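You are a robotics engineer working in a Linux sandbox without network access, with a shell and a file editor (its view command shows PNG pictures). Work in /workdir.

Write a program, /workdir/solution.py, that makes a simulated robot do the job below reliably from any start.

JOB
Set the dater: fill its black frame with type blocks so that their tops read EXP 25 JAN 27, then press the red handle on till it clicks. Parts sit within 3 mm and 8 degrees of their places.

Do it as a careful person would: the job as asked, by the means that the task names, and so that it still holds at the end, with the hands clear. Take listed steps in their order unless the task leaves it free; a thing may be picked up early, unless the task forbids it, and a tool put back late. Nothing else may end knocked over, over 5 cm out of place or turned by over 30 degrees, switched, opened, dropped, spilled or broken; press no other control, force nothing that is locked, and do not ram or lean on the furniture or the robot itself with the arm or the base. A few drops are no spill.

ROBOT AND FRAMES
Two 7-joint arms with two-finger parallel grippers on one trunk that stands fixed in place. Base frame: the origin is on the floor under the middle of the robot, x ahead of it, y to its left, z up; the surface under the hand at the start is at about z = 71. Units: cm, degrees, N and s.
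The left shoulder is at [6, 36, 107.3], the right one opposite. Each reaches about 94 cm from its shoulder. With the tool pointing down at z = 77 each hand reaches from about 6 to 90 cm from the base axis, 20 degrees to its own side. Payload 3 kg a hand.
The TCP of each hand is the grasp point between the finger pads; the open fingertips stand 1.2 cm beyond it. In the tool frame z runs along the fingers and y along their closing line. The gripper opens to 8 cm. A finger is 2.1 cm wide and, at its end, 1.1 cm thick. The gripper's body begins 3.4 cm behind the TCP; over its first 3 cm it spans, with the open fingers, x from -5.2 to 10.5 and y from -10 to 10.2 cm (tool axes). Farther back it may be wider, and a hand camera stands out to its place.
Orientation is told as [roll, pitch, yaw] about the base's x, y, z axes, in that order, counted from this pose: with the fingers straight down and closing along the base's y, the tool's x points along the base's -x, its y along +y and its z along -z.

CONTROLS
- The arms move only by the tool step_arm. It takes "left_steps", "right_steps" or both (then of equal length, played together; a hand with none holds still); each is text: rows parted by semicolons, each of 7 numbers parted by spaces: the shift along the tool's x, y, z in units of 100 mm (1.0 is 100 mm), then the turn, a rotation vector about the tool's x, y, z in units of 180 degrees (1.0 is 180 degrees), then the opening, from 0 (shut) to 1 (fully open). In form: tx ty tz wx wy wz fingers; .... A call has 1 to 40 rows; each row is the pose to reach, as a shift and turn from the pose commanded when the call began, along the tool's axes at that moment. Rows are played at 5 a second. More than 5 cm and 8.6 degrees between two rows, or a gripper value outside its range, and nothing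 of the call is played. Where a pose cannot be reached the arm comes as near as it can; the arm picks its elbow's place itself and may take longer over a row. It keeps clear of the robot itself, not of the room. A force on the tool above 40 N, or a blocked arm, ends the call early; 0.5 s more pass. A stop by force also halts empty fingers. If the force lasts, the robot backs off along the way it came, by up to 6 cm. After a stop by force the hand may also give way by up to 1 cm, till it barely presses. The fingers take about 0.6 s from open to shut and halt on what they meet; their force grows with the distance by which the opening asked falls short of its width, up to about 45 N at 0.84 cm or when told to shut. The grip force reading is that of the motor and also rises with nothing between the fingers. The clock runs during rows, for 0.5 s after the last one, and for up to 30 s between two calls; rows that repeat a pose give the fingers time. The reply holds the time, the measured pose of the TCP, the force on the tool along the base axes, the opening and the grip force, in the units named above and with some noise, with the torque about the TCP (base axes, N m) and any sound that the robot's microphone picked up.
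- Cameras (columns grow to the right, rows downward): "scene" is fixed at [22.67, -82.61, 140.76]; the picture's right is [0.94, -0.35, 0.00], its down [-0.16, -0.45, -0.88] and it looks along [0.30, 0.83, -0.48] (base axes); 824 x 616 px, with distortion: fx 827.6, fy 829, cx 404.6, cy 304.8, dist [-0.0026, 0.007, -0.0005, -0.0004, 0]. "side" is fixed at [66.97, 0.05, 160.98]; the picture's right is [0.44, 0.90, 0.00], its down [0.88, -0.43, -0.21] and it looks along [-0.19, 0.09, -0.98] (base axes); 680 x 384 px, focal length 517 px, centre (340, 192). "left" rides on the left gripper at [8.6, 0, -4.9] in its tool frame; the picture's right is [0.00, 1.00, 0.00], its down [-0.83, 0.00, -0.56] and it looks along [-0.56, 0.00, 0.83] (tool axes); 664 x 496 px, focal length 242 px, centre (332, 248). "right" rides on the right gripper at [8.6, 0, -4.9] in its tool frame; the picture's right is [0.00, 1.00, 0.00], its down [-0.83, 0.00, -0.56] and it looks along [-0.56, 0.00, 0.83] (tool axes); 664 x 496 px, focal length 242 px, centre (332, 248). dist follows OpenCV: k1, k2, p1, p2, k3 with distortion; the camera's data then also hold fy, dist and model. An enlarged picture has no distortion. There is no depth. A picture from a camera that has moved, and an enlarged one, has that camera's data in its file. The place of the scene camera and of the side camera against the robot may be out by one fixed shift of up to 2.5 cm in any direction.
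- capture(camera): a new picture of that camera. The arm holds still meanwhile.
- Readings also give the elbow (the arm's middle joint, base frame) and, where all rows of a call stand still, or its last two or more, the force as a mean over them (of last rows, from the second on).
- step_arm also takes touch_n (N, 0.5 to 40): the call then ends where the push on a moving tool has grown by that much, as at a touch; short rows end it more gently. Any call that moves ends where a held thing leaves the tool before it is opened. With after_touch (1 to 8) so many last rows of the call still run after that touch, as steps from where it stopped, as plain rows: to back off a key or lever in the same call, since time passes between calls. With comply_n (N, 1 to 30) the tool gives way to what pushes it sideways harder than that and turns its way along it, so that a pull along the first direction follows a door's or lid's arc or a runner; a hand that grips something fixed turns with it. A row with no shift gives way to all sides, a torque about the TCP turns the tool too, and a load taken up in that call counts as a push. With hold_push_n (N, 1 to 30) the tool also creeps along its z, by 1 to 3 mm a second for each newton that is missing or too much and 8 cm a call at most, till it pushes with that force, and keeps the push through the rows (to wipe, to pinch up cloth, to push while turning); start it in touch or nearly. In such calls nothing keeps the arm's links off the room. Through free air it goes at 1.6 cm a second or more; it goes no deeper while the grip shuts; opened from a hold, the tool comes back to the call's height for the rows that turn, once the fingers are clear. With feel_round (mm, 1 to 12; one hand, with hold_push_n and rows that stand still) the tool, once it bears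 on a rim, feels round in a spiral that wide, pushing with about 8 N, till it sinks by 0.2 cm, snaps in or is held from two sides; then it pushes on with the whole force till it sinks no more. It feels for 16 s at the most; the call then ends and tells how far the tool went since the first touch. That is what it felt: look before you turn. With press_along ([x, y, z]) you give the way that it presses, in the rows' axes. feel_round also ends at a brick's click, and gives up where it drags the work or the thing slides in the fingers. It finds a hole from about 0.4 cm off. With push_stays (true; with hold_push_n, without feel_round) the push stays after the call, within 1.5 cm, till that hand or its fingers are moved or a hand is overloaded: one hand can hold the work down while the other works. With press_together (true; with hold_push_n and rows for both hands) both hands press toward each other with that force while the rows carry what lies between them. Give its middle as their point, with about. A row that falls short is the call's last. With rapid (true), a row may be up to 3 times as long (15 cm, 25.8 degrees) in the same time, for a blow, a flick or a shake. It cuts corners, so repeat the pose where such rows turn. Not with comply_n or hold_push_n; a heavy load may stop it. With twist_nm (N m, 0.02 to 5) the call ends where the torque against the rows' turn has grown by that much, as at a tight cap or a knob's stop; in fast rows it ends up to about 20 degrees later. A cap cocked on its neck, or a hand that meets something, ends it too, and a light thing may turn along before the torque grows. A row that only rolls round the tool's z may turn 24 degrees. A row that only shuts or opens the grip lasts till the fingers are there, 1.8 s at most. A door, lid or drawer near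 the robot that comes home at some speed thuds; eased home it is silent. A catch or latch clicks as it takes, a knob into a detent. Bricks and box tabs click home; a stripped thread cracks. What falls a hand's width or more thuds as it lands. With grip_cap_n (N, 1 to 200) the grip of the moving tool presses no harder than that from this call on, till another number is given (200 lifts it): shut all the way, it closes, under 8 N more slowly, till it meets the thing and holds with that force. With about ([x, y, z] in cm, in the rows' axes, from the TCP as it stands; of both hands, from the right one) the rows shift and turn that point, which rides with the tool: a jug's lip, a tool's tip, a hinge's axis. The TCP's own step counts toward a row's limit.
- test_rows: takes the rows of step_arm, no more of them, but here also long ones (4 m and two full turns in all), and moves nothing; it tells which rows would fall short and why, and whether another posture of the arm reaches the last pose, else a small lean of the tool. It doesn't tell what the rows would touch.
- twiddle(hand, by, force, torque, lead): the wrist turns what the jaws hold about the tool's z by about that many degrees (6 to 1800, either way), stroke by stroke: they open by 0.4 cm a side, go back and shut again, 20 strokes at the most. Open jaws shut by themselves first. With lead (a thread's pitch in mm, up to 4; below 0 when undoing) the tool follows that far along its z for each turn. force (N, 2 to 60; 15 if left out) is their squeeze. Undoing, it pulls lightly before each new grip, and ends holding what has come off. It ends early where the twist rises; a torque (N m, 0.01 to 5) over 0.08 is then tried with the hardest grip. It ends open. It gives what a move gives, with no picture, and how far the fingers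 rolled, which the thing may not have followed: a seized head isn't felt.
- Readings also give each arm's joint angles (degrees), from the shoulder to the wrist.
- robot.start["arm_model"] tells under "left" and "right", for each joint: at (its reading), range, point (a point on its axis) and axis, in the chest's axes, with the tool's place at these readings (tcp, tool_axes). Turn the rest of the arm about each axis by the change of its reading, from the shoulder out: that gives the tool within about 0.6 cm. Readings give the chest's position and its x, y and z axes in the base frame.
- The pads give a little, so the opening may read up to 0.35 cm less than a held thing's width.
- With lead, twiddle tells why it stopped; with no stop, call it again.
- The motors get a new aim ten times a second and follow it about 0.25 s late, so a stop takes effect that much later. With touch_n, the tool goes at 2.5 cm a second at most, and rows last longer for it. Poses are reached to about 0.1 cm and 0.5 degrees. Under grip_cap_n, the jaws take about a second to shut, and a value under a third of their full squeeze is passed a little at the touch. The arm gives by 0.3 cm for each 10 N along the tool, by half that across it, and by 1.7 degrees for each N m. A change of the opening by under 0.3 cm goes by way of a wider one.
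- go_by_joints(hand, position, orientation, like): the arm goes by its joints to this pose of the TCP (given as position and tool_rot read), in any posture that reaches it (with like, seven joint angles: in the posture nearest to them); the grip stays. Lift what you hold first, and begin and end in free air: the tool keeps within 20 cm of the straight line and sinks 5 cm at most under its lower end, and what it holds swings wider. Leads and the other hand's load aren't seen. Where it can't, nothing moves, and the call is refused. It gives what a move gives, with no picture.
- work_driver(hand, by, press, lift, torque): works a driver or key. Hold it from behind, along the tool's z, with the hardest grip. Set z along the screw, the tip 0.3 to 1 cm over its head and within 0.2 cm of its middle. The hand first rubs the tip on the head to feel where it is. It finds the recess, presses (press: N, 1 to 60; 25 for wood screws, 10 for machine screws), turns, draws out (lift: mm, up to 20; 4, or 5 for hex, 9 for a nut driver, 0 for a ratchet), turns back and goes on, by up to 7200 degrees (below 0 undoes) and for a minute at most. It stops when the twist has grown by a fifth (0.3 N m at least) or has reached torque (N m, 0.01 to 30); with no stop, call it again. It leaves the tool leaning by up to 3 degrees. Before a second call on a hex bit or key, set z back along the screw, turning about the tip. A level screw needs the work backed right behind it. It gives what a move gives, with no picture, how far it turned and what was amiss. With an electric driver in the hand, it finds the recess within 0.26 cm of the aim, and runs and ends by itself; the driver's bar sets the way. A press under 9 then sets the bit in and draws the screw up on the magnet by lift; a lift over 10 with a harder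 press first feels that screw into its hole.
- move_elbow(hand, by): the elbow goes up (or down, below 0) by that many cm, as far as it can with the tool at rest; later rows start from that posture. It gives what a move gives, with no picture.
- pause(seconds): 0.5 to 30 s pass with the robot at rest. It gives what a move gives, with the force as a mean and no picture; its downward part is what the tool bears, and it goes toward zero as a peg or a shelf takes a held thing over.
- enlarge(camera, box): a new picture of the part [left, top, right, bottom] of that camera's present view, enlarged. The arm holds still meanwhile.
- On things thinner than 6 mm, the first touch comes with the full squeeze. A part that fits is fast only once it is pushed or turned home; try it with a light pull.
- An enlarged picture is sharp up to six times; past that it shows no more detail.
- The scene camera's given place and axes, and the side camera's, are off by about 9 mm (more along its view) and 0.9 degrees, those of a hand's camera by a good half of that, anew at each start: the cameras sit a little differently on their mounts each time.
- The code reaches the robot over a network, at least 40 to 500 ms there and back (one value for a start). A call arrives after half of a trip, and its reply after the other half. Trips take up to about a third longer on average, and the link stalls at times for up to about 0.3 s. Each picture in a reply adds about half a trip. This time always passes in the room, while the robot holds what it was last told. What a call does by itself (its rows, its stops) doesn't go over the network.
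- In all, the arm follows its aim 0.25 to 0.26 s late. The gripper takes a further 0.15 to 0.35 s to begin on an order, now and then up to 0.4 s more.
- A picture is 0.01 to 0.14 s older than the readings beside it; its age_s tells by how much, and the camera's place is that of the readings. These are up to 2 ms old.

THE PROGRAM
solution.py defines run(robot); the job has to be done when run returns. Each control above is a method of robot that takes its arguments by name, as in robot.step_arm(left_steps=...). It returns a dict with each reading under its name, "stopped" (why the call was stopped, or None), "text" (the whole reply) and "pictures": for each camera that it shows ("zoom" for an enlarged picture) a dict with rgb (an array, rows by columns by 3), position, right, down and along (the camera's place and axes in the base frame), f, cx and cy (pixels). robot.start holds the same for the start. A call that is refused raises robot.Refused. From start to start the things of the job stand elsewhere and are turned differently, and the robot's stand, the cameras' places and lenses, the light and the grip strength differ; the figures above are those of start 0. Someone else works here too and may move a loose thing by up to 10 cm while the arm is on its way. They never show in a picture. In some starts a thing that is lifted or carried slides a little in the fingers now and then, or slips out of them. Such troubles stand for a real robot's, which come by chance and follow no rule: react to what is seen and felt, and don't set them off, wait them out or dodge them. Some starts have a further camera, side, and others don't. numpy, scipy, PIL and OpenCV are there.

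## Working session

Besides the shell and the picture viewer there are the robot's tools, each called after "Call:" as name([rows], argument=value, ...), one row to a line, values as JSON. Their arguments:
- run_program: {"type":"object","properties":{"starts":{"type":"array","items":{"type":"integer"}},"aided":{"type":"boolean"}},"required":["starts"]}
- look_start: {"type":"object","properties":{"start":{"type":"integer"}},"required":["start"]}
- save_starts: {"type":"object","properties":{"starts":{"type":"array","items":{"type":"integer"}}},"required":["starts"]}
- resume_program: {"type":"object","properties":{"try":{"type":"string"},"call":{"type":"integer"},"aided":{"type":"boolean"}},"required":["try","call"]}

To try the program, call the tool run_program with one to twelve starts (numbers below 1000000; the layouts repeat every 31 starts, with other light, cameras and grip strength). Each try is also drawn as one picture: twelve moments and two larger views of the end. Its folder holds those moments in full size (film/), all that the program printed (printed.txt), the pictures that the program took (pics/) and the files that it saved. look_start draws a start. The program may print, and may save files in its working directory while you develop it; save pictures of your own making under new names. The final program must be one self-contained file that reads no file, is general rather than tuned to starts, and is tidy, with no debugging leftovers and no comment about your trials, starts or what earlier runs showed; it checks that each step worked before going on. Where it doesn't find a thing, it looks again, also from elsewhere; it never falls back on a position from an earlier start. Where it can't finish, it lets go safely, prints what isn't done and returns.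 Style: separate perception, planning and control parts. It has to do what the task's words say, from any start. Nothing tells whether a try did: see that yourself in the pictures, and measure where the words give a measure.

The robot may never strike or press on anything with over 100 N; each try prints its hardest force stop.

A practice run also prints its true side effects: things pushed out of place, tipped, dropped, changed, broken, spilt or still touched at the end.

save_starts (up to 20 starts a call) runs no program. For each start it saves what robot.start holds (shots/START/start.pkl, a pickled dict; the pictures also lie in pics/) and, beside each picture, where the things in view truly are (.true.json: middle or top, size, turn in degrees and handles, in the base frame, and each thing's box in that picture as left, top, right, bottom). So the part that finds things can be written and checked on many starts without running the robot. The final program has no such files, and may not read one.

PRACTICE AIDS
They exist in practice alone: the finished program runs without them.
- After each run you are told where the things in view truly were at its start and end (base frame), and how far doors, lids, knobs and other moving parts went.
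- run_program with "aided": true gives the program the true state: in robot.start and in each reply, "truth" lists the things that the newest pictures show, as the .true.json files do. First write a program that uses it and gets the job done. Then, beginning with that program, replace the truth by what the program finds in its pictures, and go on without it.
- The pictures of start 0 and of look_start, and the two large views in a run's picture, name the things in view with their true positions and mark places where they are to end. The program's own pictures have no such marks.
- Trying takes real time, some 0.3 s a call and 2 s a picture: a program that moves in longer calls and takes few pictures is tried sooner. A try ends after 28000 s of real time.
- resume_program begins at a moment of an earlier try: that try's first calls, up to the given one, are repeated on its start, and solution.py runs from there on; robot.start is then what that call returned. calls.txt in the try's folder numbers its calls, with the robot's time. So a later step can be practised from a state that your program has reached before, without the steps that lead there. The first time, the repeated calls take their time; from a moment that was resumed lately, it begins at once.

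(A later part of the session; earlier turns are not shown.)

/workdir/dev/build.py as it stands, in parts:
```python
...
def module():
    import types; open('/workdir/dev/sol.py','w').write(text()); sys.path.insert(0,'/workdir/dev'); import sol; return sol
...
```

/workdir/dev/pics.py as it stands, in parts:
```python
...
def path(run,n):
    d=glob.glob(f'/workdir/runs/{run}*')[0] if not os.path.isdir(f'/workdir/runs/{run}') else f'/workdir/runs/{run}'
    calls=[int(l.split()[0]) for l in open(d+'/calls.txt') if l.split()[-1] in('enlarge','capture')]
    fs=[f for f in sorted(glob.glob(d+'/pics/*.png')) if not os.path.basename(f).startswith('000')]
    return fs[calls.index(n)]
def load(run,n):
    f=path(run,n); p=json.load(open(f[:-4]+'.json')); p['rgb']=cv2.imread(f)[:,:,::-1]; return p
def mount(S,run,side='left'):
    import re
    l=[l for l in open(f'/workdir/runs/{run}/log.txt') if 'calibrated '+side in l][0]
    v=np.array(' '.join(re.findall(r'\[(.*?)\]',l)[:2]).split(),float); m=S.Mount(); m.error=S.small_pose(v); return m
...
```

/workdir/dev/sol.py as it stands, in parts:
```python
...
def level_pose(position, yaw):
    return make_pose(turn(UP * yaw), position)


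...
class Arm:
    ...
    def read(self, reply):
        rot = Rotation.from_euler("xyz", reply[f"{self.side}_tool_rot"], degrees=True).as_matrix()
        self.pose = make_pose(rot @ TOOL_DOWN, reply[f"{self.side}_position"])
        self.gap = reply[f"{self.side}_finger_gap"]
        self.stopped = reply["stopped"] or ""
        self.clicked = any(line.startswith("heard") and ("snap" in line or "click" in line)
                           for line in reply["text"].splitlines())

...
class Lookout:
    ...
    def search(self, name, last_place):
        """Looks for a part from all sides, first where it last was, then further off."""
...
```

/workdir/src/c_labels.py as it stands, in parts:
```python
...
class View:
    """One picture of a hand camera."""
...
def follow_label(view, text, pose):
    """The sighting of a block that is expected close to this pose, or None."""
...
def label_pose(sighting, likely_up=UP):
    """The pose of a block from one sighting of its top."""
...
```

```bash
cd /workdir && sed -n 36,53p runs/017_start5/log.txt | cut -c1-420; grep -h "touch at\|feel_round" runs/01[567]_*/log.txt | cut -c1-330 | grep -A1 "touch at" | grep -B1 feel_round | grep -v "^--" | cut -c8-300 | sed "s/{'hold_push_n': 6, 'feel_round': 3}//; s/the left tool went since the first touch//; s/the right tool went since the first touch//; s/stopped in row//" | paste - - | cut -c1-230
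```

```text
 138.5   in True [ 0.09 -0.    0.29]
 142.1   glance#94 5 seen [66.75 25.86 74.53 | -135.3 t0.5] res 42 err[-0.06  0.05 -0.07] yaw-0.3 tilt 0
 142.1 == 2 4
 146.9   glance#98 2 seen [56.69 0.84 74.02 | -44.5 t1.0] res 48 err[-0.    0.07  0.02] yaw-0.5 tilt 0
 146.9   plan final cost 0.1 fitter open 3.4 tool [56.69 0.85 73.82 | -44.5 l1.0] grasp [ 0.   0.  -0.2] goal [63.17 22.32 74.59 | -134.9 t0.0]
 152.3   glance#101 2 seen [56.66 0.86 73.97 | -44.1 t0.4] res 43 err[-0.03  0.06 -0.03] yaw-0.1 tilt 0
 160.7   grip 2 gap 2.14 at [56.68 0.86 73.79 | -44.1 l0.2]
 170.2   hold#112 moved [-0.11 -0.1  -0.02] [0.4 0.2 0.1] [62.99 22.36 77.98 | -134.9 t0.5]  err[-0.11  0.07 -0.02] yaw0.1 tilt 0
 175.0    #116 {'touch_n': 4.0} [63.37, 22.33, 75.33] [0.2, 0.0, 0.5] 2.14 ['stopped in row 10 (left hand): the force on the tool changed by as much as was asked; the commanded pose now l']
 176.3    #118 {'touch_n': 4.0} [63.38, 22.32, 75.34] [-0.4, -0.5, 0.2] 2.14 ['stopped in row 2 (left hand): the force on the tool changed by as much as was asked; the commanded pose now li']
 176.3   touch at [-0.05  0.05  0.95]
 190.3    #119 {'hold_push_n': 6, 'feel_round': 3} [63.28, 22.39, 74.69] [0.7, -0.7, -0.6] 2.14 ['the left tool went since the first touch: [-0.11, 0.09, 0.0]', 'stops so far: 1, the hardest at 40 N', 'stopped in row 5 (left hand): the force on the tool passed its limit at 40 N (the readings are from after the ']
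 190.3   hold#120 moved [-0.    0.02  0.01] [ 0.  -0.5  0.1] [63.15 22.37 74.88 | -134.1 t0.6]  err[-0.06  0.07 -0.02] yaw-0.1 tilt 0
 190.3   in True [-0.02 -0.05  0.29]
 192.3    #121 {} [63.28, 22.4, 74.7] [0.1, 0.5, 1.0] 3.11 ['stops so far: 1, the hardest at 40 N']
 194.1    #122 {} [63.3, 22.45, 78.82] [0.0, -0.5, -0.1] 3.11 ['stops so far: 1, the hardest at 40 N']
 194.1   glance#123 2 seen [63.14 22.35 74.52 | -134.6 t0.4] res 41 err[-0.06  0.04 -0.08] yaw0.4 tilt 0
 194.1 == 7 5
  touch at [ 0.03 -0.09  1.08]	   #62  [71.62, 23.57, 74.7] [-11.7, -2.0, 8.5] 2.1 [': [0.09, -0.02, -0.02]']
  touch at [-0.02 -0.01  1.1 ]	   #89  [70.34, 22.23, 74.72] [0.9, -1.0, 0.6] 2.07 [': [-0.03, -0.09, -1.05]', ' 5 (left hand): it sank and bears again, or is held from two sides; the commanded pose is now th']
  touch at [-0.06  0.04  1.5 ]	   #120  [66.84, 18.9, 74.72] [-0.3, -0.8, -0.2] 2.09 [': [-0.16, -0.03, -0.76]', ' 5 (left hand): it sank and bears again, or is held from two sides; the commanded pose is now th']
  touch at [-0.07  0.01  1.02]	   #224  [68.51, 20.33, 74.69] [1.0, 6.8, 6.9] 2.11 [': [-0.03, -0.17, 0.01]']
  touch at [-0.14 -0.    1.05]	   #249  [72.26, 10.16, 74.72] [-0.4, -0.8, 0.8] 2.1 [': [-0.13, 0.05, -0.91]', ' 5 (left hand): it sank and bears again, or is held from two sides; the commanded pose is now th']
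  touch at [-0.1  -0.12  0.99]	   #278  [80.57, 18.43, 74.7] [0.1, -0.1, 1.1] 2.1 [': [-0.01, -0.02, -0.59]', ' 5 (left hand): it sank and bears again, or is held from two sides; the commanded pose is now th']
  touch at [0.02 0.1  1.48]	   #130  [66.71, 25.63, 74.69] [-0.5, 1.2, 0.7] 2.08 [': [-0.17, -0.15, -1.09]', ' 5 (left hand): it sank and bears again, or is held from two sides; the commanded pose is now th']
  touch at [-0.04 -0.02  1.03]	   #163  [63.18, 22.31, 74.71] [-0.3, 0.3, 0.1] 2.1 [': [-0.11, -0.01, -1.01]', ' 5 (left hand): it sank and bears again, or is held from two sides; the commanded pose is now th']
  touch at [-0.02 -0.02  0.98]	   #196  [61.76, 20.9, 74.7] [0.4, -0.2, 0.6] 2.13 [': [-0.24, -0.02, -0.02]', ' 5 (left hand): it sank and bears again, or is held from two sides; the commanded pose is now th']
  touch at [-0.02 -0.03  0.99]	   #243  [69.71, 28.79, 74.72] [2.2, 1.2, 2.5] 2.15 [': [-0.01, 0.04, 0.0]']
  touch at [-0.03  0.08  1.07]	   #66  [75.1, 13.05, 74.99] [0.2, -0.8, 2.3] 2.11 [': [-0.11, 0.27, -0.42]', ' 5 (left hand): it sank and bears again, or is held from two sides; the commanded pose is now th']
  touch at [-0.02  0.    1.03]	   #125  [70.29, 8.21, 74.72] [0.0, 0.6, 1.5] 2.06 [': [-0.19, 0.02, -1.09]', ' 5 (left hand): it sank and bears again, or is held from two sides; the commanded pose is now th']
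  touch at [-0.04  0.12  1.1 ]	   #97  [63.22, 22.15, 74.71] [-0.6, 0.7, 1.6] 2.13 [': [-0.25, -0.16, -1.02]', ' 5 (left hand): it sank and bears again, or is held from two sides; the commanded pose is now th']
  touch at [-0.    0.04  0.97]	   #128  [59.77, 18.7, 74.71] [-0.1, 0.2, 0.5] 2.13 [': [-0.06, 0.01, -0.72]', ' 5 (left hand): it sank and bears again, or is held from two sides; the commanded pose is now th']
  touch at [0.01 0.08 1.09]	   #157  [58.31, 17.38, 74.75] [-0.1, 0.3, 0.1] 2.09 [': [-0.32, -0.12, -1.02]', ' 5 (left hand): it sank and bears again, or is held from two sides; the commanded pose is now th']
  touch at [0.05 0.1  1.24]	   #78  [75.29, 12.92, 74.73] [-1.1, 0.0, 0.5] 2.08 [': [0.0, 0.0, -0.98]', ' 5 (left hand): it sank and bears again, or is held from two sides; the commanded pose is now th']
  touch at [-0.02  0.07  1.24]	   #109  [73.85, 11.64, 74.69] [-0.2, -0.5, 0.9] 2.04 [': [-0.1, -0.11, -1.1]', ' 5 (left hand): it sank and bears again, or is held from two sides; the commanded pose is now th']
  touch at [-0.09 -0.01  1.05]	   #138  [70.37, 8.09, 74.69] [-0.1, -0.5, 0.1] 2.09 [': [-0.07, 0.0, -0.59]', ' 5 (left hand): it sank and bears again, or is held from two sides; the commanded pose is now th']
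  touch at [ 0.04 -0.01  0.97]	   #167  [69.08, 6.73, 74.7] [-0.1, -0.3, 0.8] 2.08 [': [-0.05, -0.17, 0.0]', ' 5 (left hand): it sank and bears again, or is held from two sides; the commanded pose is now th']
  touch at [-0.02  0.    1.18]	   #251  [76.73, 14.63, 74.7] [-0.2, -0.4, 0.4] 2.07 [': [-0.04, 0.09, -0.82]', ' 5 (left hand): it sank and bears again, or is held from two sides; the commanded pose is now th']
  touch at [-0.02  0.1   1.14]	   #305  [80.46, 18.38, 74.68] [-1.0, 0.0, 0.5] 2.11 [': [0.03, 0.22, 0.0]', ' 5 (left hand): it sank and bears again, or is held from two sides; the commanded pose is now th']
  touch at [-0.01 -0.05  1.14]	   #142  [73.41, 4.16, 74.7] [0.5, 0.7, -1.1] 2.15 [': [-0.01, 0.02, -0.95]', ' 5 (left hand): it sank and bears again, or is held from two sides; the commanded pose is now th']
  touch at [0.03 0.03 1.12]	   #173  [70.22, 1.1, 74.75] [1.6, -1.2, -0.6] 2.11 [': [-0.24, -0.01, 0.02]', ' 5 (left hand): it sank and bears again, or is held from two sides; the commanded pose is now th']
  touch at [-0.05  0.05  1.49]	   #96  [70.39, 15.61, 75.89] [3.4, -4.2, 4.9] 2.1 [': [-0.35, 0.15, 0.01]']
  touch at [-0.05  0.01  1.47]	   #110  [70.55, 15.47, 75.83] [0.1, -2.3, 6.3] 2.09 [': [-0.15, -0.02, -0.04]']
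  touch at [-0.01  0.07  1.47]	   #127  [70.41, 15.64, 75.84] [0.0, -0.9, 4.8] 2.09 [': [-0.21, 0.16, -0.02]']
  touch at [0.01 0.01 1.42]	   #141  [70.32, 15.41, 75.83] [2.7, -0.8, 4.5] 2.09 [': [-0.35, -0.1, -0.01]']
  touch at [-0.07  0.1   1.23]	   #233  [65.53, 10.62, 75.8] [3.5, -4.5, 5.0] 2.1 [': [-0.37, 0.05, 0.01]']
  touch at [ 0.01 -0.02  1.22]	   #247  [65.89, 10.24, 75.78] [0.1, 1.6, 5.2] 2.09 [': [0.12, -0.42, -0.01]']
  touch at [-0.07  0.06  1.27]	   #264  [65.95, 10.8, 75.77] [-1.8, -2.1, 5.8] 2.09 [': [-0.04, 0.2, -0.02]']
  touch at [-0.05 -0.06  1.23]	   #278  [65.78, 10.73, 75.76] [-1.3, -2.6, 7.2] 2.09 [': [-0.11, -0.01, -0.04]']
  touch at [0.01 0.02 1.1 ]	   #318  [65.38, 10.35, 74.68] [0.3, -0.3, 0.0] 2.12 [': [-0.17, 0.15, -0.67]', ' 5 (left hand): it sank and bears again, or is held from two sides; the commanded pose is now th']
  touch at [-0.03 -0.07  0.9 ]	   #92  [63.18, 15.14, 74.7] [0.2, -0.3, -0.1] 2.13 [': [0.02, 0.0, 0.0]', ' 5 (left hand): it sank and bears again, or is held from two sides; the commanded pose is now th']
  touch at [ 0.04 -0.05  0.94]	   #121  [59.56, 11.49, 74.72] [0.4, 0.9, 2.1] 2.12 [': [-0.13, -0.12, 0.01]', ' 5 (left hand): it sank and bears again, or is held from two sides; the commanded pose is now th']
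  touch at [-0.05  0.04  1.4 ]	   #150  [58.33, 10.28, 74.69] [0.1, 0.2, 1.2] 2.13 [': [-0.22, -0.11, -1.07]', ' 5 (left hand): it sank and bears again, or is held from two sides; the commanded pose is now th']
  touch at [-0.03 -0.    1.4 ]	   #90  [66.73, 25.75, 74.68] [-0.1, 0.3, 0.5] 2.14 [': [-0.01, -0.14, -0.72]', ' 5 (left hand): it sank and bears again, or is held from two sides; the commanded pose is now th']
  touch at [-0.05  0.05  0.95]	   #119  [63.28, 22.39, 74.69] [0.7, -0.7, -0.6] 2.14 [': [-0.11, 0.09, 0.0]', 'stops so far: 1, the hardest at 40 N', ' 5 (left hand): the force on the tool passed its limit at 40 N (the readings ar
  touch at [-0.01  0.01  1.03]	   #148  [61.94, 21.06, 74.69] [0.9, 0.1, 0.1] 2.12 [': [-0.08, 0.06, -0.66]', 'stops so far: 1, the hardest at 40 N', ' 5 (left hand): it sank and bears again, or is held from two sides; the command
  touch at [-0.04  0.06  1.12]	   #179  [69.74, 28.9, 74.74] [0.5, -0.2, 0.5] 2.12 [': [-0.19, 0.11, -0.89]', 'stops so far: 1, the hardest at 40 N', ' 5 (left hand): it sank and bears again, or is held from two sides; the command
  touch at [-0.04  0.01  1.07]	   #211  [64.94, 24.02, 74.7] [2.6, 2.0, 4.8] 2.08 [': [-0.08, 0.03, -0.01]', 'stops so far: 1, the hardest at 40 N']
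  touch at [0.03 0.13 1.1 ]	   #64  [64.45, 23.56, 74.69] [-0.2, 0.7, 0.5] 2.13 [': [-0.18, 0.18, -1.07]', ' 5 (left hand): it sank and bears again, or is held from two sides; the commanded pose is now th']
  touch at [-0.07  0.04  1.15]	   #93  [62.79, 21.92, 74.71] [0.3, -0.1, -0.5] 2.13 [': [-0.13, 0.13, -0.83]', ' 5 (left hand): it sank and bears again, or is held from two sides; the commanded pose is now th']
  touch at [0.03 0.05 1.11]	   #126  [59.67, 18.77, 74.73] [-0.5, -1.3, 0.7] 2.12 [': [-0.12, 0.18, -0.61]', ' 5 (left hand): it sank and bears again, or is held from two sides; the commanded pose is now th']
  touch at [-0.07  0.21  1.12]	   #183  [66.27, 25.36, 74.7] [0.3, 0.6, 0.1] 2.13 [': [-0.27, 0.23, -0.78]', ' 5 (left hand): it sank and bears again, or is held from two sides; the commanded pose is now th']
  touch at [-0.    0.    1.04]	   #205  [65.55, 17.49, 74.95] [0.4, -0.3, -1.1] 2.08 [': [-0.27, -0.13, -0.82]', ' 5 (left hand): it sank and bears again, or is held from two sides; the commanded pose is now th']
  touch at [-0.01 -0.02  1.1 ]	   #285  [68.7, 20.8, 75.6] [0.1, -1.2, 0.7] 2.11 [': [0.02, 0.24, -0.02]', ' 5 (left hand): it sank and bears again, or is held from two sides; the commanded pose is now th']
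```

```bash
cd /workdir && export OMP_NUM_THREADS=1 OPENBLAS_NUM_THREADS=1; grep -n -B3 -A3 "hold#.* MISSED" runs/017_start1/log.txt runs/017_start4/log.txt | cut -c1-230 | head -90; cat src/c_labels.py | sed -n 150,306p
```

```text
runs/017_start1/log.txt-17-  67.2   plan final cost 2.6 fitter open 3.4 tool [64.70 5.24 74.08 | -105.9 l0.5] grasp [-0.3   0.    0.15] goal [75.16 12.96 74.49 | -135.0 t0.0]
runs/017_start1/log.txt-18-  74.0   glance#56 2 seen [64.75 5.52 73.88 | 74.2 t0.4] res 38 err[ 0.04  0.11 -0.12] yaw0.2 tilt 0
runs/017_start1/log.txt-19-  82.0   grip 2 gap 2.12 at [64.65 5.40 73.92 | -106.0 l0.4]
runs/017_start1/log.txt:20:  93.9   hold#69 MISSED [75.16 13.09 77.86 | -135.1 t0.3]  err[-0.05 -0.01  0.06] yaw-0.1 tilt 1
runs/017_start1/log.txt-21-  97.7    #73 {'touch_n': 4.0} [75.3, 13.15, 76.54] [-0.1, 0.5, -0.2] 2.08 ['stopped in row 7 (left hand): the force on the tool changed by as much as was asked; the commanded pose now li']
runs/017_start1/log.txt-22-  99.3    #75 {'touch_n': 4.0} [75.35, 13.01, 75.84] [-0.2, 0.9, 0.0] 2.08 ['stopped in row 5 (left hand): the force on the tool changed by as much as was asked; the commanded pose now li']
runs/017_start1/log.txt-23- 100.4    #77 {'touch_n': 4.0} [75.29, 12.96, 75.77] [-0.9, 0.3, 0.5] 2.08 ['stopped in row 2 (left hand): the force on the tool changed by as much as was asked; the commanded pose now li']
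runs/017_start1/log.txt-24- 100.4   touch at [0.05 0.1  1.24]
runs/017_start1/log.txt-25- 103.1    #78 {'hold_push_n': 6, 'feel_round': 3} [75.29, 12.92, 74.73] [-1.1, 0.0, 0.5] 2.08 ['the left tool went since the first touch: [0.0, 0.0, -0.98]', 'stopped in row 5 (left hand): it sank and be
runs/017_start1/log.txt:26: 103.1   hold#79 MISSED [75.19 12.82 74.70 | -135.0 t0.0]  err[-0.01 -0.08  0.1 ] yaw0.0 tilt 0
runs/017_start1/log.txt-27- 103.1   in True [0.08 0.12 0.2 ]
runs/017_start1/log.txt-28- 106.6   glance#82 2 seen [75.29 12.96 74.46 | -135.0 t0.4] res 37 err[ 0.1   0.06 -0.14] yaw0.0 tilt 0
runs/017_start1/log.txt-29- 106.6 == 5 2
--
runs/017_start1/log.txt-31- 111.0   plan final cost 2.2 fitter open 3.4 tool [51.94 -2.00 74.04 | -128.7 l0.6] grasp [0.   0.   0.15] goal [73.89 11.69 74.49 | -135.0 t0.0]
runs/017_start1/log.txt-32- 119.3   glance#89 5 seen [51.96 -1.97 73.92 | 51.3 t0.2] res 38 err[ 0.06  0.13 -0.08] yaw0.3 tilt 0
runs/017_start1/log.txt-33- 126.7   grip 5 gap 2.04 at [51.94 -2.09 74.00 | -128.7 l0.1]
runs/017_start1/log.txt:34: 139.2   hold#102 MISSED [73.90 11.75 77.90 | -134.9 t0.1]  err[-0.1  -0.06 -0.1 ] yaw0.1 tilt 0
runs/017_start1/log.txt-35- 143.5    #106 {'touch_n': 4.0} [74.02, 11.74, 75.8] [-0.2, -0.2, 0.9] 2.04 ['stopped in row 9 (left hand): the force on the tool changed by as much as was asked; the commanded pose now li']
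runs/017_start1/log.txt-36- 144.6    #108 {'touch_n': 4.0} [74.02, 11.73, 75.8] [0.5, -0.3, 0.6] 2.04 ['stopped in row 3 (left hand): the force on the tool changed by as much as was asked; the commanded pose now li']
runs/017_start1/log.txt-37- 144.6   touch at [-0.02  0.07  1.24]
runs/017_start1/log.txt-38- 154.8    #109 {'hold_push_n': 6, 'feel_round': 3} [73.85, 11.64, 74.69] [-0.2, -0.5, 0.9] 2.04 ['the left tool went since the first touch: [-0.1, -0.11, -1.1]', 'stopped in row 5 (left hand): it sank an
runs/017_start1/log.txt:39: 154.8   hold#110 MISSED [73.78 11.57 74.62 | -134.3 t0.1]  err[-0.12 -0.14 -0.08] yaw-0.3 tilt 0
runs/017_start1/log.txt-40- 154.8   in True [0.17 0.01 0.13]
runs/017_start1/log.txt-41- 158.6   glance#113 5 seen [73.94 11.72 74.49 | -134.9 t0.5] res 37 err[ 0.05  0.11 -0.11] yaw0.1 tilt 0
runs/017_start1/log.txt-42- 158.6 == 2 4
--
runs/017_start1/log.txt-70- 262.5   plan STOPOVER cost 10.9 fitter open 4.0 tool [84.53 18.91 73.70 | -17.6 l30.2] grasp [ 0.   0.  -0.2] goal [82.00 23.00 73.90 | 80.0 t0.0]
runs/017_start1/log.txt-71- 268.1   glance#188 EXP seen [84.53 18.91 73.90 | 72.4 t0.2] res 40 err[ 0.04  0.11 -0.1 ] yaw0.4 tilt 0
runs/017_start1/log.txt-72- 276.4   grip EXP gap 2.72 at [84.32 18.95 73.86 | -17.6 l30.3]
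runs/017_start1/log.txt:73: 279.9   hold#197 MISSED [82.28 23.08 80.57 | 79.7 t0.4]  err[ 0.07 -0.02 -0.13] yaw-0.3 tilt 1
runs/017_start1/log.txt-74- 288.3    #203 {'touch_n': 4.0} [81.96, 22.96, 73.88] [0.0, -0.1, 0.6] 2.72 ['stopped in row 4 (left hand): the force on the tool changed by as much as was asked; the commanded pose now li']
runs/017_start1/log.txt-75- 291.6   glance#206 EXP seen [82.19 22.99 73.92 | 79.4 t0.1] res 22 err[ 0.09  0.09 -0.08] yaw-0.6 tilt 0
runs/017_start1/log.txt-76- 295.8   glance#210 EXP seen [82.17 23.02 73.90 | 79.5 t0.2] res 43 err[ 0.07  0.12 -0.1 ] yaw-0.5 tilt 0
--
runs/017_start1/log.txt-98- 370.3   plan STOPOVER cost 11.3 fitter open 4.0 tool [73.89 -11.41 73.69 | -29.9 l19.9] grasp [ 0.   0.  -0.2] goal [65.50 -14.50 73.90 | 60.0 t0.0]
runs/017_start1/log.txt-99- 375.7   glance#272 JAN seen [73.87 -11.41 73.91 | 60.1 t0.1] res 28 err[ 0.07  0.09 -0.09] yaw0.1 tilt 0
runs/017_start1/log.txt-100- 383.8   grip JAN gap 2.69 at [73.94 -11.42 73.78 | -30.2 l19.9]
runs/017_start1/log.txt:101: 388.0   hold#281 MISSED [65.57 -14.45 80.48 | 60.0 t0.1]  err[-0.03  0.05 -0.02] yaw-0.0 tilt 0
runs/017_start1/log.txt-102- 396.0    #287 {'touch_n': 4.0} [65.51, -14.51, 73.77] [-0.5, -0.1, 0.9] 2.69 ['stopped in row 4 (left hand): the force on the tool changed by as much as was asked; the commanded pose now li']
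runs/017_start1/log.txt-103- 399.6   glance#290 JAN seen [65.57 -14.44 73.88 | 60.5 t0.3] res 28 err[ 0.07  0.06 -0.12] yaw0.5 tilt 0
runs/017_start1/log.txt-104- 403.3   glance#294 JAN seen [65.53 -14.40 73.90 | 60.4 t0.2] res 43 err[ 0.03  0.09 -0.1 ] yaw0.4 tilt 0
--
runs/017_start4/log.txt-67- 243.0   plan final cost 5.1 fitter open 3.4 tool [69.85 3.84 74.15 | -115.3 l0.3] grasp [-0.6   0.    0.15] goal [66.17 18.12 74.60 | -134.9 t0.0]
runs/017_start4/log.txt-68- 249.1   glance#161 EXP seen [70.07 4.35 73.97 | 64.7 t0.2] res 44 err[-0.12 -0.05 -0.03] yaw-0.3 tilt 0
runs/017_start4/log.txt-69- 257.4   grip EXP gap 2.08 at [69.80 3.92 74.10 | -115.2 l0.2]
runs/017_start4/log.txt:70: 270.2   hold#174 MISSED [66.20 18.17 77.96 | -134.7 t0.2]  err[0.11 0.07 0.16] yaw0.3 tilt 2
runs/017_start4/log.txt-71- 276.1    #178 {'touch_n': 4.0} [66.67, 18.47, 74.85] [0.2, 1.0, -0.5] 2.08 ['stopped in row 13 (left hand): the force on the tool changed by as much as was asked; the commanded pose now l']
runs/017_start4/log.txt-72- 276.1   touch at [-0.09  0.11  0.14]
runs/017_start4/log.txt:73: 276.1   hold#179 MISSED [66.31 18.11 74.73 | -134.7 t0.3]  err[0.   0.11 0.13] yaw0.3 tilt 1
runs/017_start4/log.txt-74- 276.1   in True [-0.09  0.11  0.14]
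runs/017_start4/log.txt-75- 280.3   glance#182 EXP MISSED [66.31 18.11 74.73 | -134.7 t0.3] res 0 err[0.   0.11 0.13] yaw0.3 tilt 0
runs/017_start4/log.txt-76- 283.8   glance#186 EXP seen [66.19 17.98 74.58 | -134.7 t0.3] res 48 err[-0.12 -0.01 -0.02] yaw0.3 tilt 0
            length = np.linalg.norm(span)
            known = any(np.linalg.norm(middle - other) < 0.1 * length
                        and abs(np.linalg.norm(reach) / length - 1) < 0.1 for other, reach in bars)
            if spread[1] > 2.5 * spread[0] and not known:
                bars.append((middle, span))
    return bars


def smoothed(grey, homography, blur):
    """The picture, blurred by about that many cm of the label."""
    scale = np.sqrt(abs(np.linalg.det(homography[:2, :2]))) / abs(homography[2, 2])
    return cv2.GaussianBlur(grey, (0, 0), float(np.clip(scale * blur, 0.3, 12)))


def guess_labels(grey, middle, span):
    """The likeliest texts above a red bar, each with a rough map into the picture."""
    best = {}
    for width, sign in product((1.4, 2.8), (1, -1)):
        x = sign * span / bar_length(width)
        bar_axes = np.array([[x[0], x[1], middle[0]], [x[1], -x[0], middle[1]], [0, 0, 1]])
        maps, points = slant_trials(width)
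        seen = standardised(sample(smoothed(grey, bar_axes, 0.05), through(bar_axes, points)))
        for text in (text for text in GLYPHS if block_width(text) == width):
            scores = seen @ standardised(-sum(label_print(text, 0.1, 0.07)).ravel())
            if scores.max() > best.get(text, (0.55,))[0]:
                best[text] = scores.max(), bar_axes @ maps[scores.argmax()]
    ranked = sorted(best, key=lambda text: -best[text][0])
    return [(text, best[text][1]) for text in ranked[:3]]


def align_label(grey, text, homography, step, blur, freedoms):
    """Fits the print to the picture, allowing for uneven light, shaded rims and blur.

    Returns the map from label to picture, the share of the contrast left unexplained
    and the spread of the map's entries.
    """
    grid = label_grid(block_width(text), step)
    glyph, bar = label_print(text, step, blur)
    dy, dx = np.gradient(glyph + bar, step)
    (dxy, dxx), dyy = np.gradient(dx, step), np.gradient(dy, step, axis=0)
    x, y = grid[..., 0], grid[..., 1]
    radial = dx * x + dy * y
    rims = [np.exp((side - side.max()) / 0.08) * along ** power
            for side, along in ((x, y), (-x, y), (y, x), (-y, x)) for power in range(3)]
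    light = [np.ones_like(x), x, y, x * x, x * y, y * y] + rims
    paint = [glyph, bar, glyph * x, glyph * y, bar * x, dxx, dxy, dyy, np.hypot(dx, dy)]
    motion = [dx * x, dx * y, dx, dy * x, dy * y, dy, -radial * x, -radial * y][:freedoms]
    terms = np.stack(paint + light + motion, axis=-1).reshape(x.size, -1)
    solver = np.linalg.pinv(terms)
    image = smoothed(grey, homography, 0.8 * blur)
    for _ in range(12):
        seen = sample(image, through(homography, grid)).ravel()
        weights = solver @ seen
        if weights[0] > -3:
            return homography, np.inf, None
        change = np.zeros(9)
        change[:freedoms] = weights[-freedoms:] / weights[0]
        size = np.abs(change).max()
        change *= min(1.0, 0.15 / max(size, 1e-9))
        homography = homography @ np.linalg.inv(np.eye(3) + change.reshape(3, 3))
        if size < 3e-4:
            break
    printed = terms[:, :len(paint)] @ weights[:len(paint)]
    noise = np.std(seen - terms @ weights)
    spread = solver[-freedoms:] * PIXELS_PER_GRAIN * noise / weights[0]
    return homography, noise / np.std(printed) + size, spread


def make_sighting(view, text, homography, misfit, spread):
    points = key_points(text)[:, :2]
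    pixels = through(homography, points)
    nudged = [through(homography @ (np.eye(3) + nudge.reshape(3, 3)), points)
              for nudge in 1e-5 * np.eye(9)[:8]]
    errors = (np.array(nudged) - pixels).reshape(8, 8).T / 1e-5 @ spread
    covariance = errors @ errors.T + 0.3 ** 2 * np.tile(np.eye(2), (4, 4)) + 0.05 ** 2 * np.eye(8)
    return Sighting(view, text, pixels, np.linalg.inv(np.linalg.cholesky(covariance)), misfit)


def fit_label(view, text, homography, tolerance):
    """The sighting of this text, from a rough map into the picture, or None."""
    homography, misfit, _ = align_label(view.grey, text, homography, 0.07, 0.09, 6)
    if misfit < 0.65:
        homography, misfit, spread = align_label(view.grey, text, homography, 0.03, 0.05, 8)
        if misfit < tolerance and view.holds(through(homography, key_points(text)[:, :2]), 2).all():
            return make_sighting(view, text, homography, misfit, spread)
    return None


def read_labels(view):
    """All the block tops that a picture shows."""
    found = []
    for middle, span in red_bars(view):
        if all(cv2.pointPolygonTest(np.float32(each.pixels), tuple(middle), True) < -2
               for each in found):
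            trials = [fit_label(view, text, homography, 0.25)
                      for text, homography in guess_labels(view.grey, middle, span)]
            found += sorted(filter(None, trials), key=lambda each: each.misfit)[:1]
    return found


def follow_label(view, text, pose):
    """The sighting of a block that is expected close to this pose, or None."""
    step, slack = 0.05, 34
    homography = view.lens @ (np.linalg.inv(view.pose) @ pose)[:3, [0, 1, 3]]
    printed = -sum(label_print(text, step, 0.07))
    rows, columns = np.array(printed.shape) // 2 + slack
    grid = np.stack(np.meshgrid(np.arange(-columns, columns + 1), np.arange(-rows, rows + 1)), -1)
    seen = sample(smoothed(view.grey, homography, 0.05), through(homography, grid * step))
    scores = cv2.matchTemplate(*(image - cv2.GaussianBlur(image, (0, 0), 5)
                                 for image in (np.log(seen + 10), printed)), cv2.TM_CCOEFF_NORMED)
    peaks = np.argwhere(scores == ndimage.maximum_filter(scores, 7))
    for y, x in (peaks[np.argsort(-scores[tuple(peaks.T)])[:5]] - slack) * step:
        sighting = fit_label(view, text, homography @ [[1, 0, x], [0, 1, y], [0, 0, 1]], 0.3)
        if sighting:
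            return sighting
    return None


def label_pose(sighting, likely_up=UP):
    """The pose of a block from one sighting of its top."""
    view, points = sighting.view, key_points(sighting.text)
    _, turns, shifts, _ = cv2.solvePnPGeneric(points, sighting.pixels, view.lens, None,
                                              flags=cv2.SOLVEPNP_IPPE)
    fits = []
    for rvec, shift in zip(turns, shifts):
        start = view.pose @ make_pose(cv2.Rodrigues(rvec)[0], shift.ravel())

        def residuals(six):
            pose = start @ small_pose(six)
            lean = pose[:3, 2] - likely_up
            return np.r_[sighting.residuals(pose), 3 * lean / np.sqrt(lean @ lean + 0.03)]

        fit = least_squares(residuals, np.zeros(6), method="lm")
        fits.append((fit.cost, start @ small_pose(fit.x)))
    return min(fits, key=lambda fit: fit[0])[1]



def held_label_pose(view, text, expected, closing_line):
    """The pose of a block between the pads, or None. They let it slide down, and little else."""
    followed = follow_label(view, text, expected)
    for sighting in [followed] if followed else read_labels(view):
        pose = label_pose(sighting, expected[:3, 2])
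        if sighting.text == text and is_near(pose, expected, 1.5, 50):
            break
    else:
        return None
    if not is_near(pose, expected, 1.2, 9):
        return pose
    across = unit(np.cross(closing_line, UP))
    axes = make_pose(np.c_[across, closing_line, np.cross(across, closing_line)], expected[:3, 3])

    def moved(six):
        return axes @ small_pose(six * (0.12, 0.05, 0.4, 0.6, 2.0, 0.6)) @ np.linalg.inv(axes) @ expected

    return moved(least_squares(lambda six: np.r_[0.5 * sighting.residuals(moved(six)), six],
                               np.zeros(6), method="lm").x)
```

```bash
cd /workdir && sed -n 1,150p src/c_labels.py; cat dev/pics.py; cat dev/t_hold.py
```

```text
# ======================================================================================
# Perception
# ======================================================================================


class Mount:
    """How a hand camera truly sits, as against the place that its pictures tell."""

    def __init__(self):
        self.error = np.eye(4)
        self.doubt = np.inf  # in cm


class View:
    """One picture of a hand camera."""

    def __init__(self, picture, mount):
        self.rgb = np.asarray(picture["rgb"], np.float32)
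        self.mount = mount
        axes = np.column_stack([picture["right"], picture["down"], picture["along"]])
        self.told = make_pose(Rotation.from_matrix(axes).as_matrix(), picture["position"])
        self.f = float(picture["f"])
        self.centre = np.array([picture["cx"], picture["cy"]], float) - 0.5
        self.size = np.array(self.rgb.shape[1::-1])
        self.lens = np.array([[self.f, 0, self.centre[0]], [0, self.f, self.centre[1]], [0, 0, 1]])
        self.grey = np.ascontiguousarray(self.rgb[..., 1])

    @property
    def pose(self):
        return self.told @ self.mount.error

    def project(self, points):
        pose = self.pose
        local = (np.asarray(points) - pose[:3, 3]) @ pose[:3, :3]
        return self.f * local[..., :2] / np.maximum(local[..., 2:], 1e-3) + self.centre

    def holds(self, pixels, margin=0):
        return np.all((pixels >= margin) & (pixels <= self.size - 1 - margin), axis=-1)

    def on_plane(self, pixels, height):
        """The points at this height that these pixels show."""
        pose = self.pose
        flat = (np.asarray(pixels, float) - self.centre) / self.f
        rays = flat @ pose[:3, :2].T + pose[:3, 2]
        return pose[:3, 3] + rays * (height - pose[2, 3]) / np.minimum(rays[..., 2:], -1e-3)

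    def redness(self):
        red, green, blue = cv2.split(cv2.GaussianBlur(self.rgb, (0, 0), 0.7))
        return (red - 2 * green + blue) / (red + green + blue + 30)

    def brownness(self):
        red, _, blue = cv2.split(cv2.GaussianBlur(self.rgb, (0, 0), 0.7))
        return (red - blue) / (red + blue + 30)


def sample(image, pixels):
    pixels = np.asarray(pixels, np.float32)
    return cv2.remap(image, pixels, None, cv2.INTER_LINEAR, borderMode=cv2.BORDER_REPLICATE)


def through(homography, points):
    mapped = points @ homography[:, :2].T + homography[:, 2]
    return mapped[..., :2] / mapped[..., 2:]


def standardised(rows):
    return unit(rows - rows.mean(axis=-1, keepdims=True))


# ---- Type blocks ---------------------------------------------------------------------

PIXELS_PER_GRAIN = 6


@dataclass
class Sighting:
    """A block's top in one picture: its text and the pixels of its key points."""

    view: View
    text: str
    pixels: np.ndarray
    weights: np.ndarray
    misfit: float

    def residuals(self, pose):
        """How badly this pose of the block explains the sighting, in standard errors."""
        seen = self.view.project(place_points(pose, key_points(self.text)))
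        return self.weights @ (seen - self.pixels).ravel()

    @property
    def resolution(self):
        """Pixels to the cm, in the direction that has the fewest; less if glare spoils them."""
        points = key_points(self.text)[:, :2]
        linear = np.linalg.lstsq(points - points.mean(0), self.pixels, rcond=None)[0]
        return np.linalg.svd(linear)[1][-1] * (1.0 if self.misfit < 0.13 else 0.3)


def key_points(text):
    x = bar_length(block_width(text)) / 2
    return np.array([[-x, 0.9, 0], [x, 0.9, 0], [x, -0.85, 0], [-x, -0.85, 0]])


@lru_cache(None)
def label_grid(width, step):
    x, y = int((width / 2 - 0.08) / step), int((BLOCK_DEPTH / 2 - 0.08) / step)
    return np.stack(np.meshgrid(np.arange(-x, x + 1), np.arange(-y, y + 1)), axis=-1) * step


@lru_cache(None)
def label_print(text, step, blur):
    """The type and the red bar on the label's grid, each from 0 to 1."""
    half = bar_length(block_width(text)) / 2
    low, high = BAR_Y - BAR_THICKNESS / 2, BAR_Y + BAR_THICKNESS / 2
    bar = [np.array([[-half, low], [half, low], [half, high], [-half, high]])]
    glyph = [np.array([pair.split(",") for pair in outline.split()], float) / 100
             for outline in GLYPHS[text].split("/")]
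    layers = []
    for outlines in (glyph, bar):
        canvas = np.zeros((800, 800), np.uint8)
        cv2.fillPoly(canvas, [np.int32(np.round((line * 200 + 400) * 16)) for line in outlines],
                     1, shift=4)
        soft = cv2.GaussianBlur(np.float32(canvas), (0, 0), blur * 200)
        layers.append(sample(soft, label_grid(block_width(text), step) * 200 + 400))
    return layers


@lru_cache(None)
def slant_trials(width):
    """Maps from a label to the axes of its bar, for all the slants it may be seen at."""
    maps = np.array([[[1, ratio * shear, -BAR_Y * ratio * shear],
                      [0, ratio, -BAR_Y * ratio], [0, 0, 1]]
                     for ratio in np.geomspace(0.33, 2.7, 19)
                     for shear in np.linspace(-1.3, 1.3, 23)])
    points = label_grid(width, 0.1).reshape(-1, 2)
    return maps, np.array([through(each, points) for each in maps])


def red_bars(view):
    """The middle and the length, as a vector, of each narrow red patch."""
    redness = view.redness()
    redness -= np.clip(np.median(redness), -0.03, 0.03)
    bars = []
    for level in (0.12, 0.06, 0.22):
        _, patches, stats, middles = cv2.connectedComponentsWithStats(np.uint8(redness > level))
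        areas = stats[:, cv2.CC_STAT_AREA]
        for index in [i for i in np.argsort(-areas) if i > 0 and 12 <= areas[i] < 12000][:30]:
            spread, axes = np.linalg.eigh(np.cov(np.nonzero(patches == index)[::-1]))
            span, middle = axes[:, 1] * np.sqrt(12 * spread[1]), middles[index]
            length = np.linalg.norm(span)
import sys,json,glob,os; import numpy as np, cv2
def path(run,n):
    d=glob.glob(f'/workdir/runs/{run}*')[0] if not os.path.isdir(f'/workdir/runs/{run}') else f'/workdir/runs/{run}'
    calls=[int(l.split()[0]) for l in open(d+'/calls.txt') if l.split()[-1] in('enlarge','capture')]
    fs=[f for f in sorted(glob.glob(d+'/pics/*.png')) if not os.path.basename(f).startswith('000')]
    return fs[calls.index(n)]
def load(run,n):
    f=path(run,n); p=json.load(open(f[:-4]+'.json')); p['rgb']=cv2.imread(f)[:,:,::-1]; return p
def mount(S,run,side='left'):
    import re
    l=[l for l in open(f'/workdir/runs/{run}/log.txt') if 'calibrated '+side in l][0]
    v=np.array(' '.join(re.findall(r'\[(.*?)\]',l)[:2]).split(),float); m=S.Mount(); m.error=S.small_pose(v); return m
if __name__=='__main__':
    ims=[]; run=None
    for a in sys.argv[1:]:
        if 'start' in a: run=a; continue
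        im=cv2.resize(cv2.imread(path(run,int(a))),(400,300),interpolation=cv2.INTER_AREA); cv2.putText(im,run[4:]+' #'+a,(4,16),0,.5,(0,255,255),1); ims.append(im)
    w=min(4,len(ims)); ims+=[ims[0]*0]*(-len(ims)%w)
    cv2.imwrite('/workdir/dev/t1.png',np.vstack([np.hstack(ims[i:i+w]) for i in range(0,len(ims),w)]))
import sys,pickle,time,re,glob; sys.path.insert(0,'/workdir/dev'); import build; S=build.module(); import numpy as np, cv2, pics
np.set_printoptions(precision=2,suppress=True)
for run in sys.argv[1:]:
  name=None; txt=open(f'/workdir/runs/{run}/log.txt').read(); fr=float(re.search(r'frame \[\S+ \S+ (\S+)',txt)[1])
  for l in txt.split('\n'):
    if '==' in l: name=l.split()[2]
    m=re.search(r'(hold|glance)#(\d+).*?\[([-\d.]+) ([-\d.]+) ([-\d.]+) \| ([-\d.]+) t.*err\[(.*?)\] yaw([-\d.]+)',l)
    if not m or name!='handle': continue
    v=S.View(pics.load(run,int(m[2])),pics.mount(S,run)); P=S.level_pose(np.array([float(m[i]) for i in (3,4,5)])-np.array(m[7].split(),float),float(m[6])-float(m[8]))
    t=time.time()
    if m[1]=='glance': T=S.find_handle(v,P[:3,3],3,(fr-S.FRAME_TOP+1.6,fr+S.SEATED_HANDLE)); a=S.fit_handle(v,T,S.LEVEL_LEEWAY)[1] if T is not None else 0
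    else: T,a=S.fit_handle(v,S.shifted(P,np.array([.1,.05,.3]))@S.level_pose((0,0,0),4),S.HELD_LEEWAY)
    print(run,m[1],m[2],'old',m[7],'new',None if T is None else (T[:3,3]-P[:3,3],round(float(S.angle_between(S.same_way_round(T,P),P)),1)),'%.2f %.1fs'%(a,time.time()-t))
```

```bash
cd /workdir && python3 dev/pics.py 017_start1 69 79 102 110 197 281 017_start4 174 179 182 017_start3 89 226 342
```

```text
(no output)
```

View /workdir/dev/t1.png

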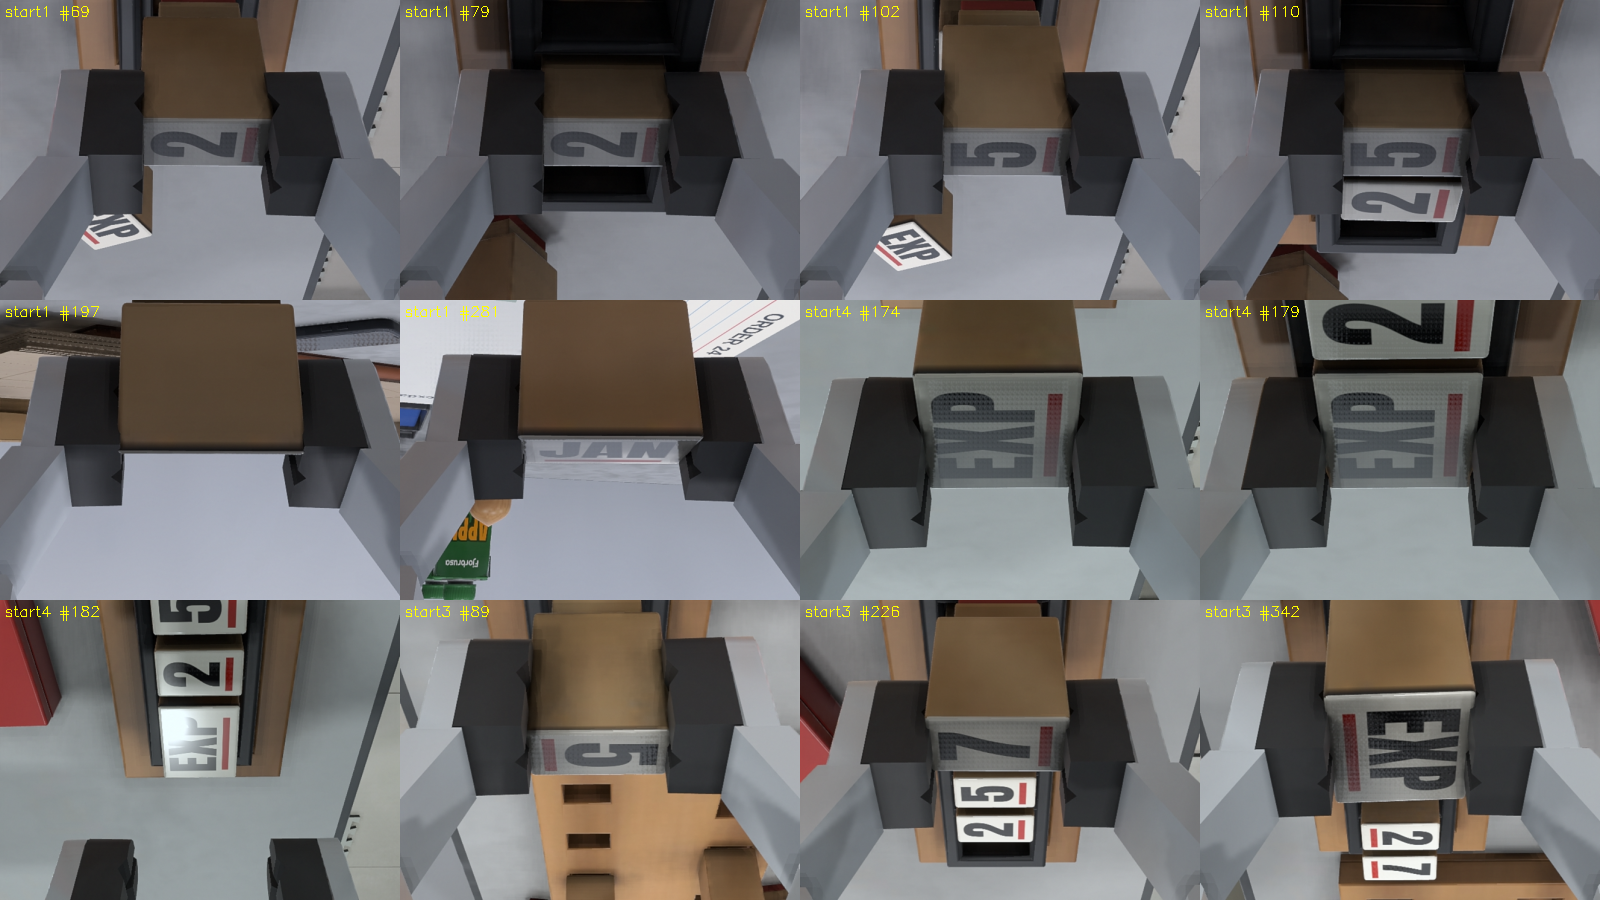

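```bash
cd /workdir && export OMP_NUM_THREADS=1 OPENBLAS_NUM_THREADS=1; cat > dev/t_dim.py <<'E'
import sys,re; sys.path.insert(0,'/workdir/dev'); import build; S=build.module(); import numpy as np, cv2, pics
np.set_printoptions(precision=2,suppress=True)
al=S.align_label; LOG=[]
def al2(*a):
    r=al(*a); LOG.append(round(float(r[1]),2)); return r
S.align_label=al2
for run in sys.argv[1:]:
  name=None; txt=open(f'/workdir/runs/{run}/log.txt').read()
  for l in txt.split('\n'):
    if '==' in l: name=l.split()[2]
    m=re.search(r'(hold)#(\d+).*?\[([-\d.]+) ([-\d.]+) ([-\d.]+) \| ([-\d.]+) t.*err\[(.*?)\] yaw([-\d.]+)',l)
    if not m or name=='handle': continue
    v=S.View(pics.load(run,int(m[2])),pics.mount(S,run)); P=S.level_pose(np.array([float(m[i]) for i in (3,4,5)]),float(m[6]))
    LOG.clear(); s=S.follow_label(v,name,P)
    print(run,m[2],name,'MISSED' in l,None if s is None else (round(s.misfit,2),S.label_pose(s)[:3,3]-P[:3,3]),LOG)
E
python3 dev/t_dim.py 017_start1 017_start4 017_start3 | cut -c1-200
```

```text
017_start1 69 2 True None [0.22, 0.36, inf, inf, inf, inf]
017_start1 79 2 True None [0.24, 0.43, inf, inf, 0.44, 1.03, 0.6, inf]
017_start1 102 5 True None [0.24, 0.36, inf, inf, inf, 0.52, 0.99]
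017_start1 110 5 True None [0.25, 0.42, 0.88, inf, inf, inf]
017_start1 131 2 False (np.float64(0.09), array([-0.,  0., -0.])) [0.08, 0.09]
017_start1 139 2 False (np.float64(0.1), array([-0.01, -0.01, -0.01])) [0.09, 0.1]
017_start1 160 7 False (np.float64(0.1), array([-0.01, -0.  , -0.  ])) [0.07, 0.1]
017_start1 168 7 False (np.float64(0.11), array([-0.,  0.,  0.])) [0.09, 0.11]
017_start1 197 EXP True None [inf, inf, 0.78, 0.78, 0.78]
017_start1 244 EXP False (np.float64(0.21), array([ 0.02,  0.01, -0.02])) [0.18, 0.21]
017_start1 252 EXP False (np.float64(0.21), array([ 0., -0.,  0.])) [0.17, 0.21]
017_start1 281 JAN True None [inf, inf, inf, inf, inf]
017_start1 310 JAN False (np.float64(0.17), array([ 0.01,  0.01, -0.02])) [0.15, 0.17]
017_start1 317 JAN False (np.float64(0.19), array([ 0.01,  0.01, -0.01])) [0.16, 0.19]
017_start4 57 2 False (np.float64(0.12), array([-0.04, -0.04, -0.02])) [0.09, 0.12]
017_start4 64 2 False (np.float64(0.12), array([-0.01, -0.02, -0.01])) [0.1, 0.12]
017_start4 85 5 False (np.float64(0.14), array([-0.03, -0.04, -0.01])) [0.14, 0.14]
017_start4 93 5 False (np.float64(0.14), array([-0.01, -0.01, -0.01])) [0.13, 0.14]
017_start4 114 2 False (np.float64(0.12), array([-0.04, -0.05, -0.02])) [0.1, 0.12]
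017_start4 122 2 False (np.float64(0.12), array([-0.  , -0.01,  0.  ])) [0.1, 0.12]
017_start4 143 7 False (np.float64(0.1), array([-0.01, -0.02, -0.  ])) [0.1, 0.1]
017_start4 151 7 False (np.float64(0.13), array([-0.01, -0.02,  0.  ])) [0.12, 0.13]
017_start4 174 EXP True None [0.29, 0.4, inf, 1.28, 0.81, inf]
017_start4 179 EXP True None [0.34, 0.54, inf, inf, 1.37, 1.54]
017_start4 205 JAN False (np.float64(0.18), array([-0.03, -0.04, -0.02])) [0.15, 0.18]
017_start4 210 JAN False (np.float64(0.17), array([-0.02, -0.02, -0.01])) [0.15, 0.17]
017_start3 59 2 False (np.float64(0.09), array([-0.01, -0.01, -0.02])) [0.09, 0.09]
017_start3 64 2 False (np.float64(0.09), array([-0.01, -0.01, -0.01])) [0.08, 0.09]
017_start3 89 5 False (np.float64(0.09), array([-0.02, -0.02, -0.02])) [0.13, 0.09]
017_start3 97 5 False (np.float64(0.08), array([-0.  , -0.01, -0.01])) [0.16, 0.08]
017_start3 103 5 False (np.float64(0.09), array([0.01, 0.01, 0.  ])) [0.13, 0.09]
017_start3 111 5 False (np.float64(0.1), array([0.01, 0.01, 0.  ])) [0.09, 0.1]
017_start3 120 5 False (np.float64(0.08), array([-0., -0., -0.])) [0.15, 0.08]
017_start3 128 5 False (np.float64(0.11), array([ 0.01,  0.  , -0.  ])) [0.1, 0.11]
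017_start3 134 5 False (np.float64(0.09), array([-0.01, -0.  , -0.  ])) [0.18, 0.09]
017_start3 142 5 False (np.float64(0.11), array([0.  , 0.01, 0.  ])) [0.1, 0.11]
017_start3 146 5 False (np.float64(0.18), array([0.02, 0.02, 0.01])) [0.2, 0.18]
017_start3 172 5 False (np.float64(0.07), array([-0.01, -0.  , -0.01])) [0.08, 0.07]
017_start3 179 5 False (np.float64(0.08), array([-0.  , -0.  , -0.01])) [0.08, 0.08]
017_start3 200 2 False (np.float64(0.1), array([-0.01, -0.01, -0.02])) [0.08, 0.1]
017_start3 205 2 False (np.float64(0.11), array([-0.01,  0.  , -0.01])) [0.08, 0.11]
017_start3 226 7 False (np.float64(0.15), array([-0.04, -0.04,  0.03])) [0.09, 0.15]
017_start3 234 7 False (np.float64(0.17), array([ 0.01,  0.01, -0.02])) [0.1, 0.17]
017_start3 240 7 False (np.float64(0.16), array([-0.  , -0.01,  0.01])) [0.1, 0.16]
017_start3 248 7 False (np.float64(0.15), array([-0.01, -0.01,  0.01])) [0.11, 0.15]
017_start3 257 7 False (np.float64(0.16), array([ 0.01,  0.  , -0.01])) [0.1, 0.16]
017_start3 265 7 False (np.float64(0.17), array([ 0.,  0., -0.])) [0.1, 0.17]
017_start3 271 7 False (np.float64(0.17), array([-0., -0.,  0.])) [0.11, 0.17]
017_start3 279 7 False (np.float64(0.15), array([-0.  , -0.01, -0.  ])) [0.1, 0.15]
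017_start3 283 7 False (np.float64(0.22), array([-0.02, -0.01,  0.01])) [0.13, 0.22]
017_start3 311 7 False (np.float64(0.08), array([ 0.  , -0.  , -0.01])) [0.08, 0.08]
017_start3 319 7 False (np.float64(0.08), array([-0.,  0.,  0.])) [0.06, 0.08]
017_start3 342 EXP False (np.float64(0.16), array([-0.01, -0.01, -0.01])) [0.13, 0.16]
017_start3 347 EXP False (np.float64(0.16), array([-0., -0., -0.])) [0.14, 0.16]
017_start3 368 JAN False (np.float64(0.14), array([ 0.,  0., -0.])) [0.14, 0.14]
017_start3 373 JAN False (np.float64(0.16), array([0.01, 0.01, 0.01])) [0.14, 0.16]
```

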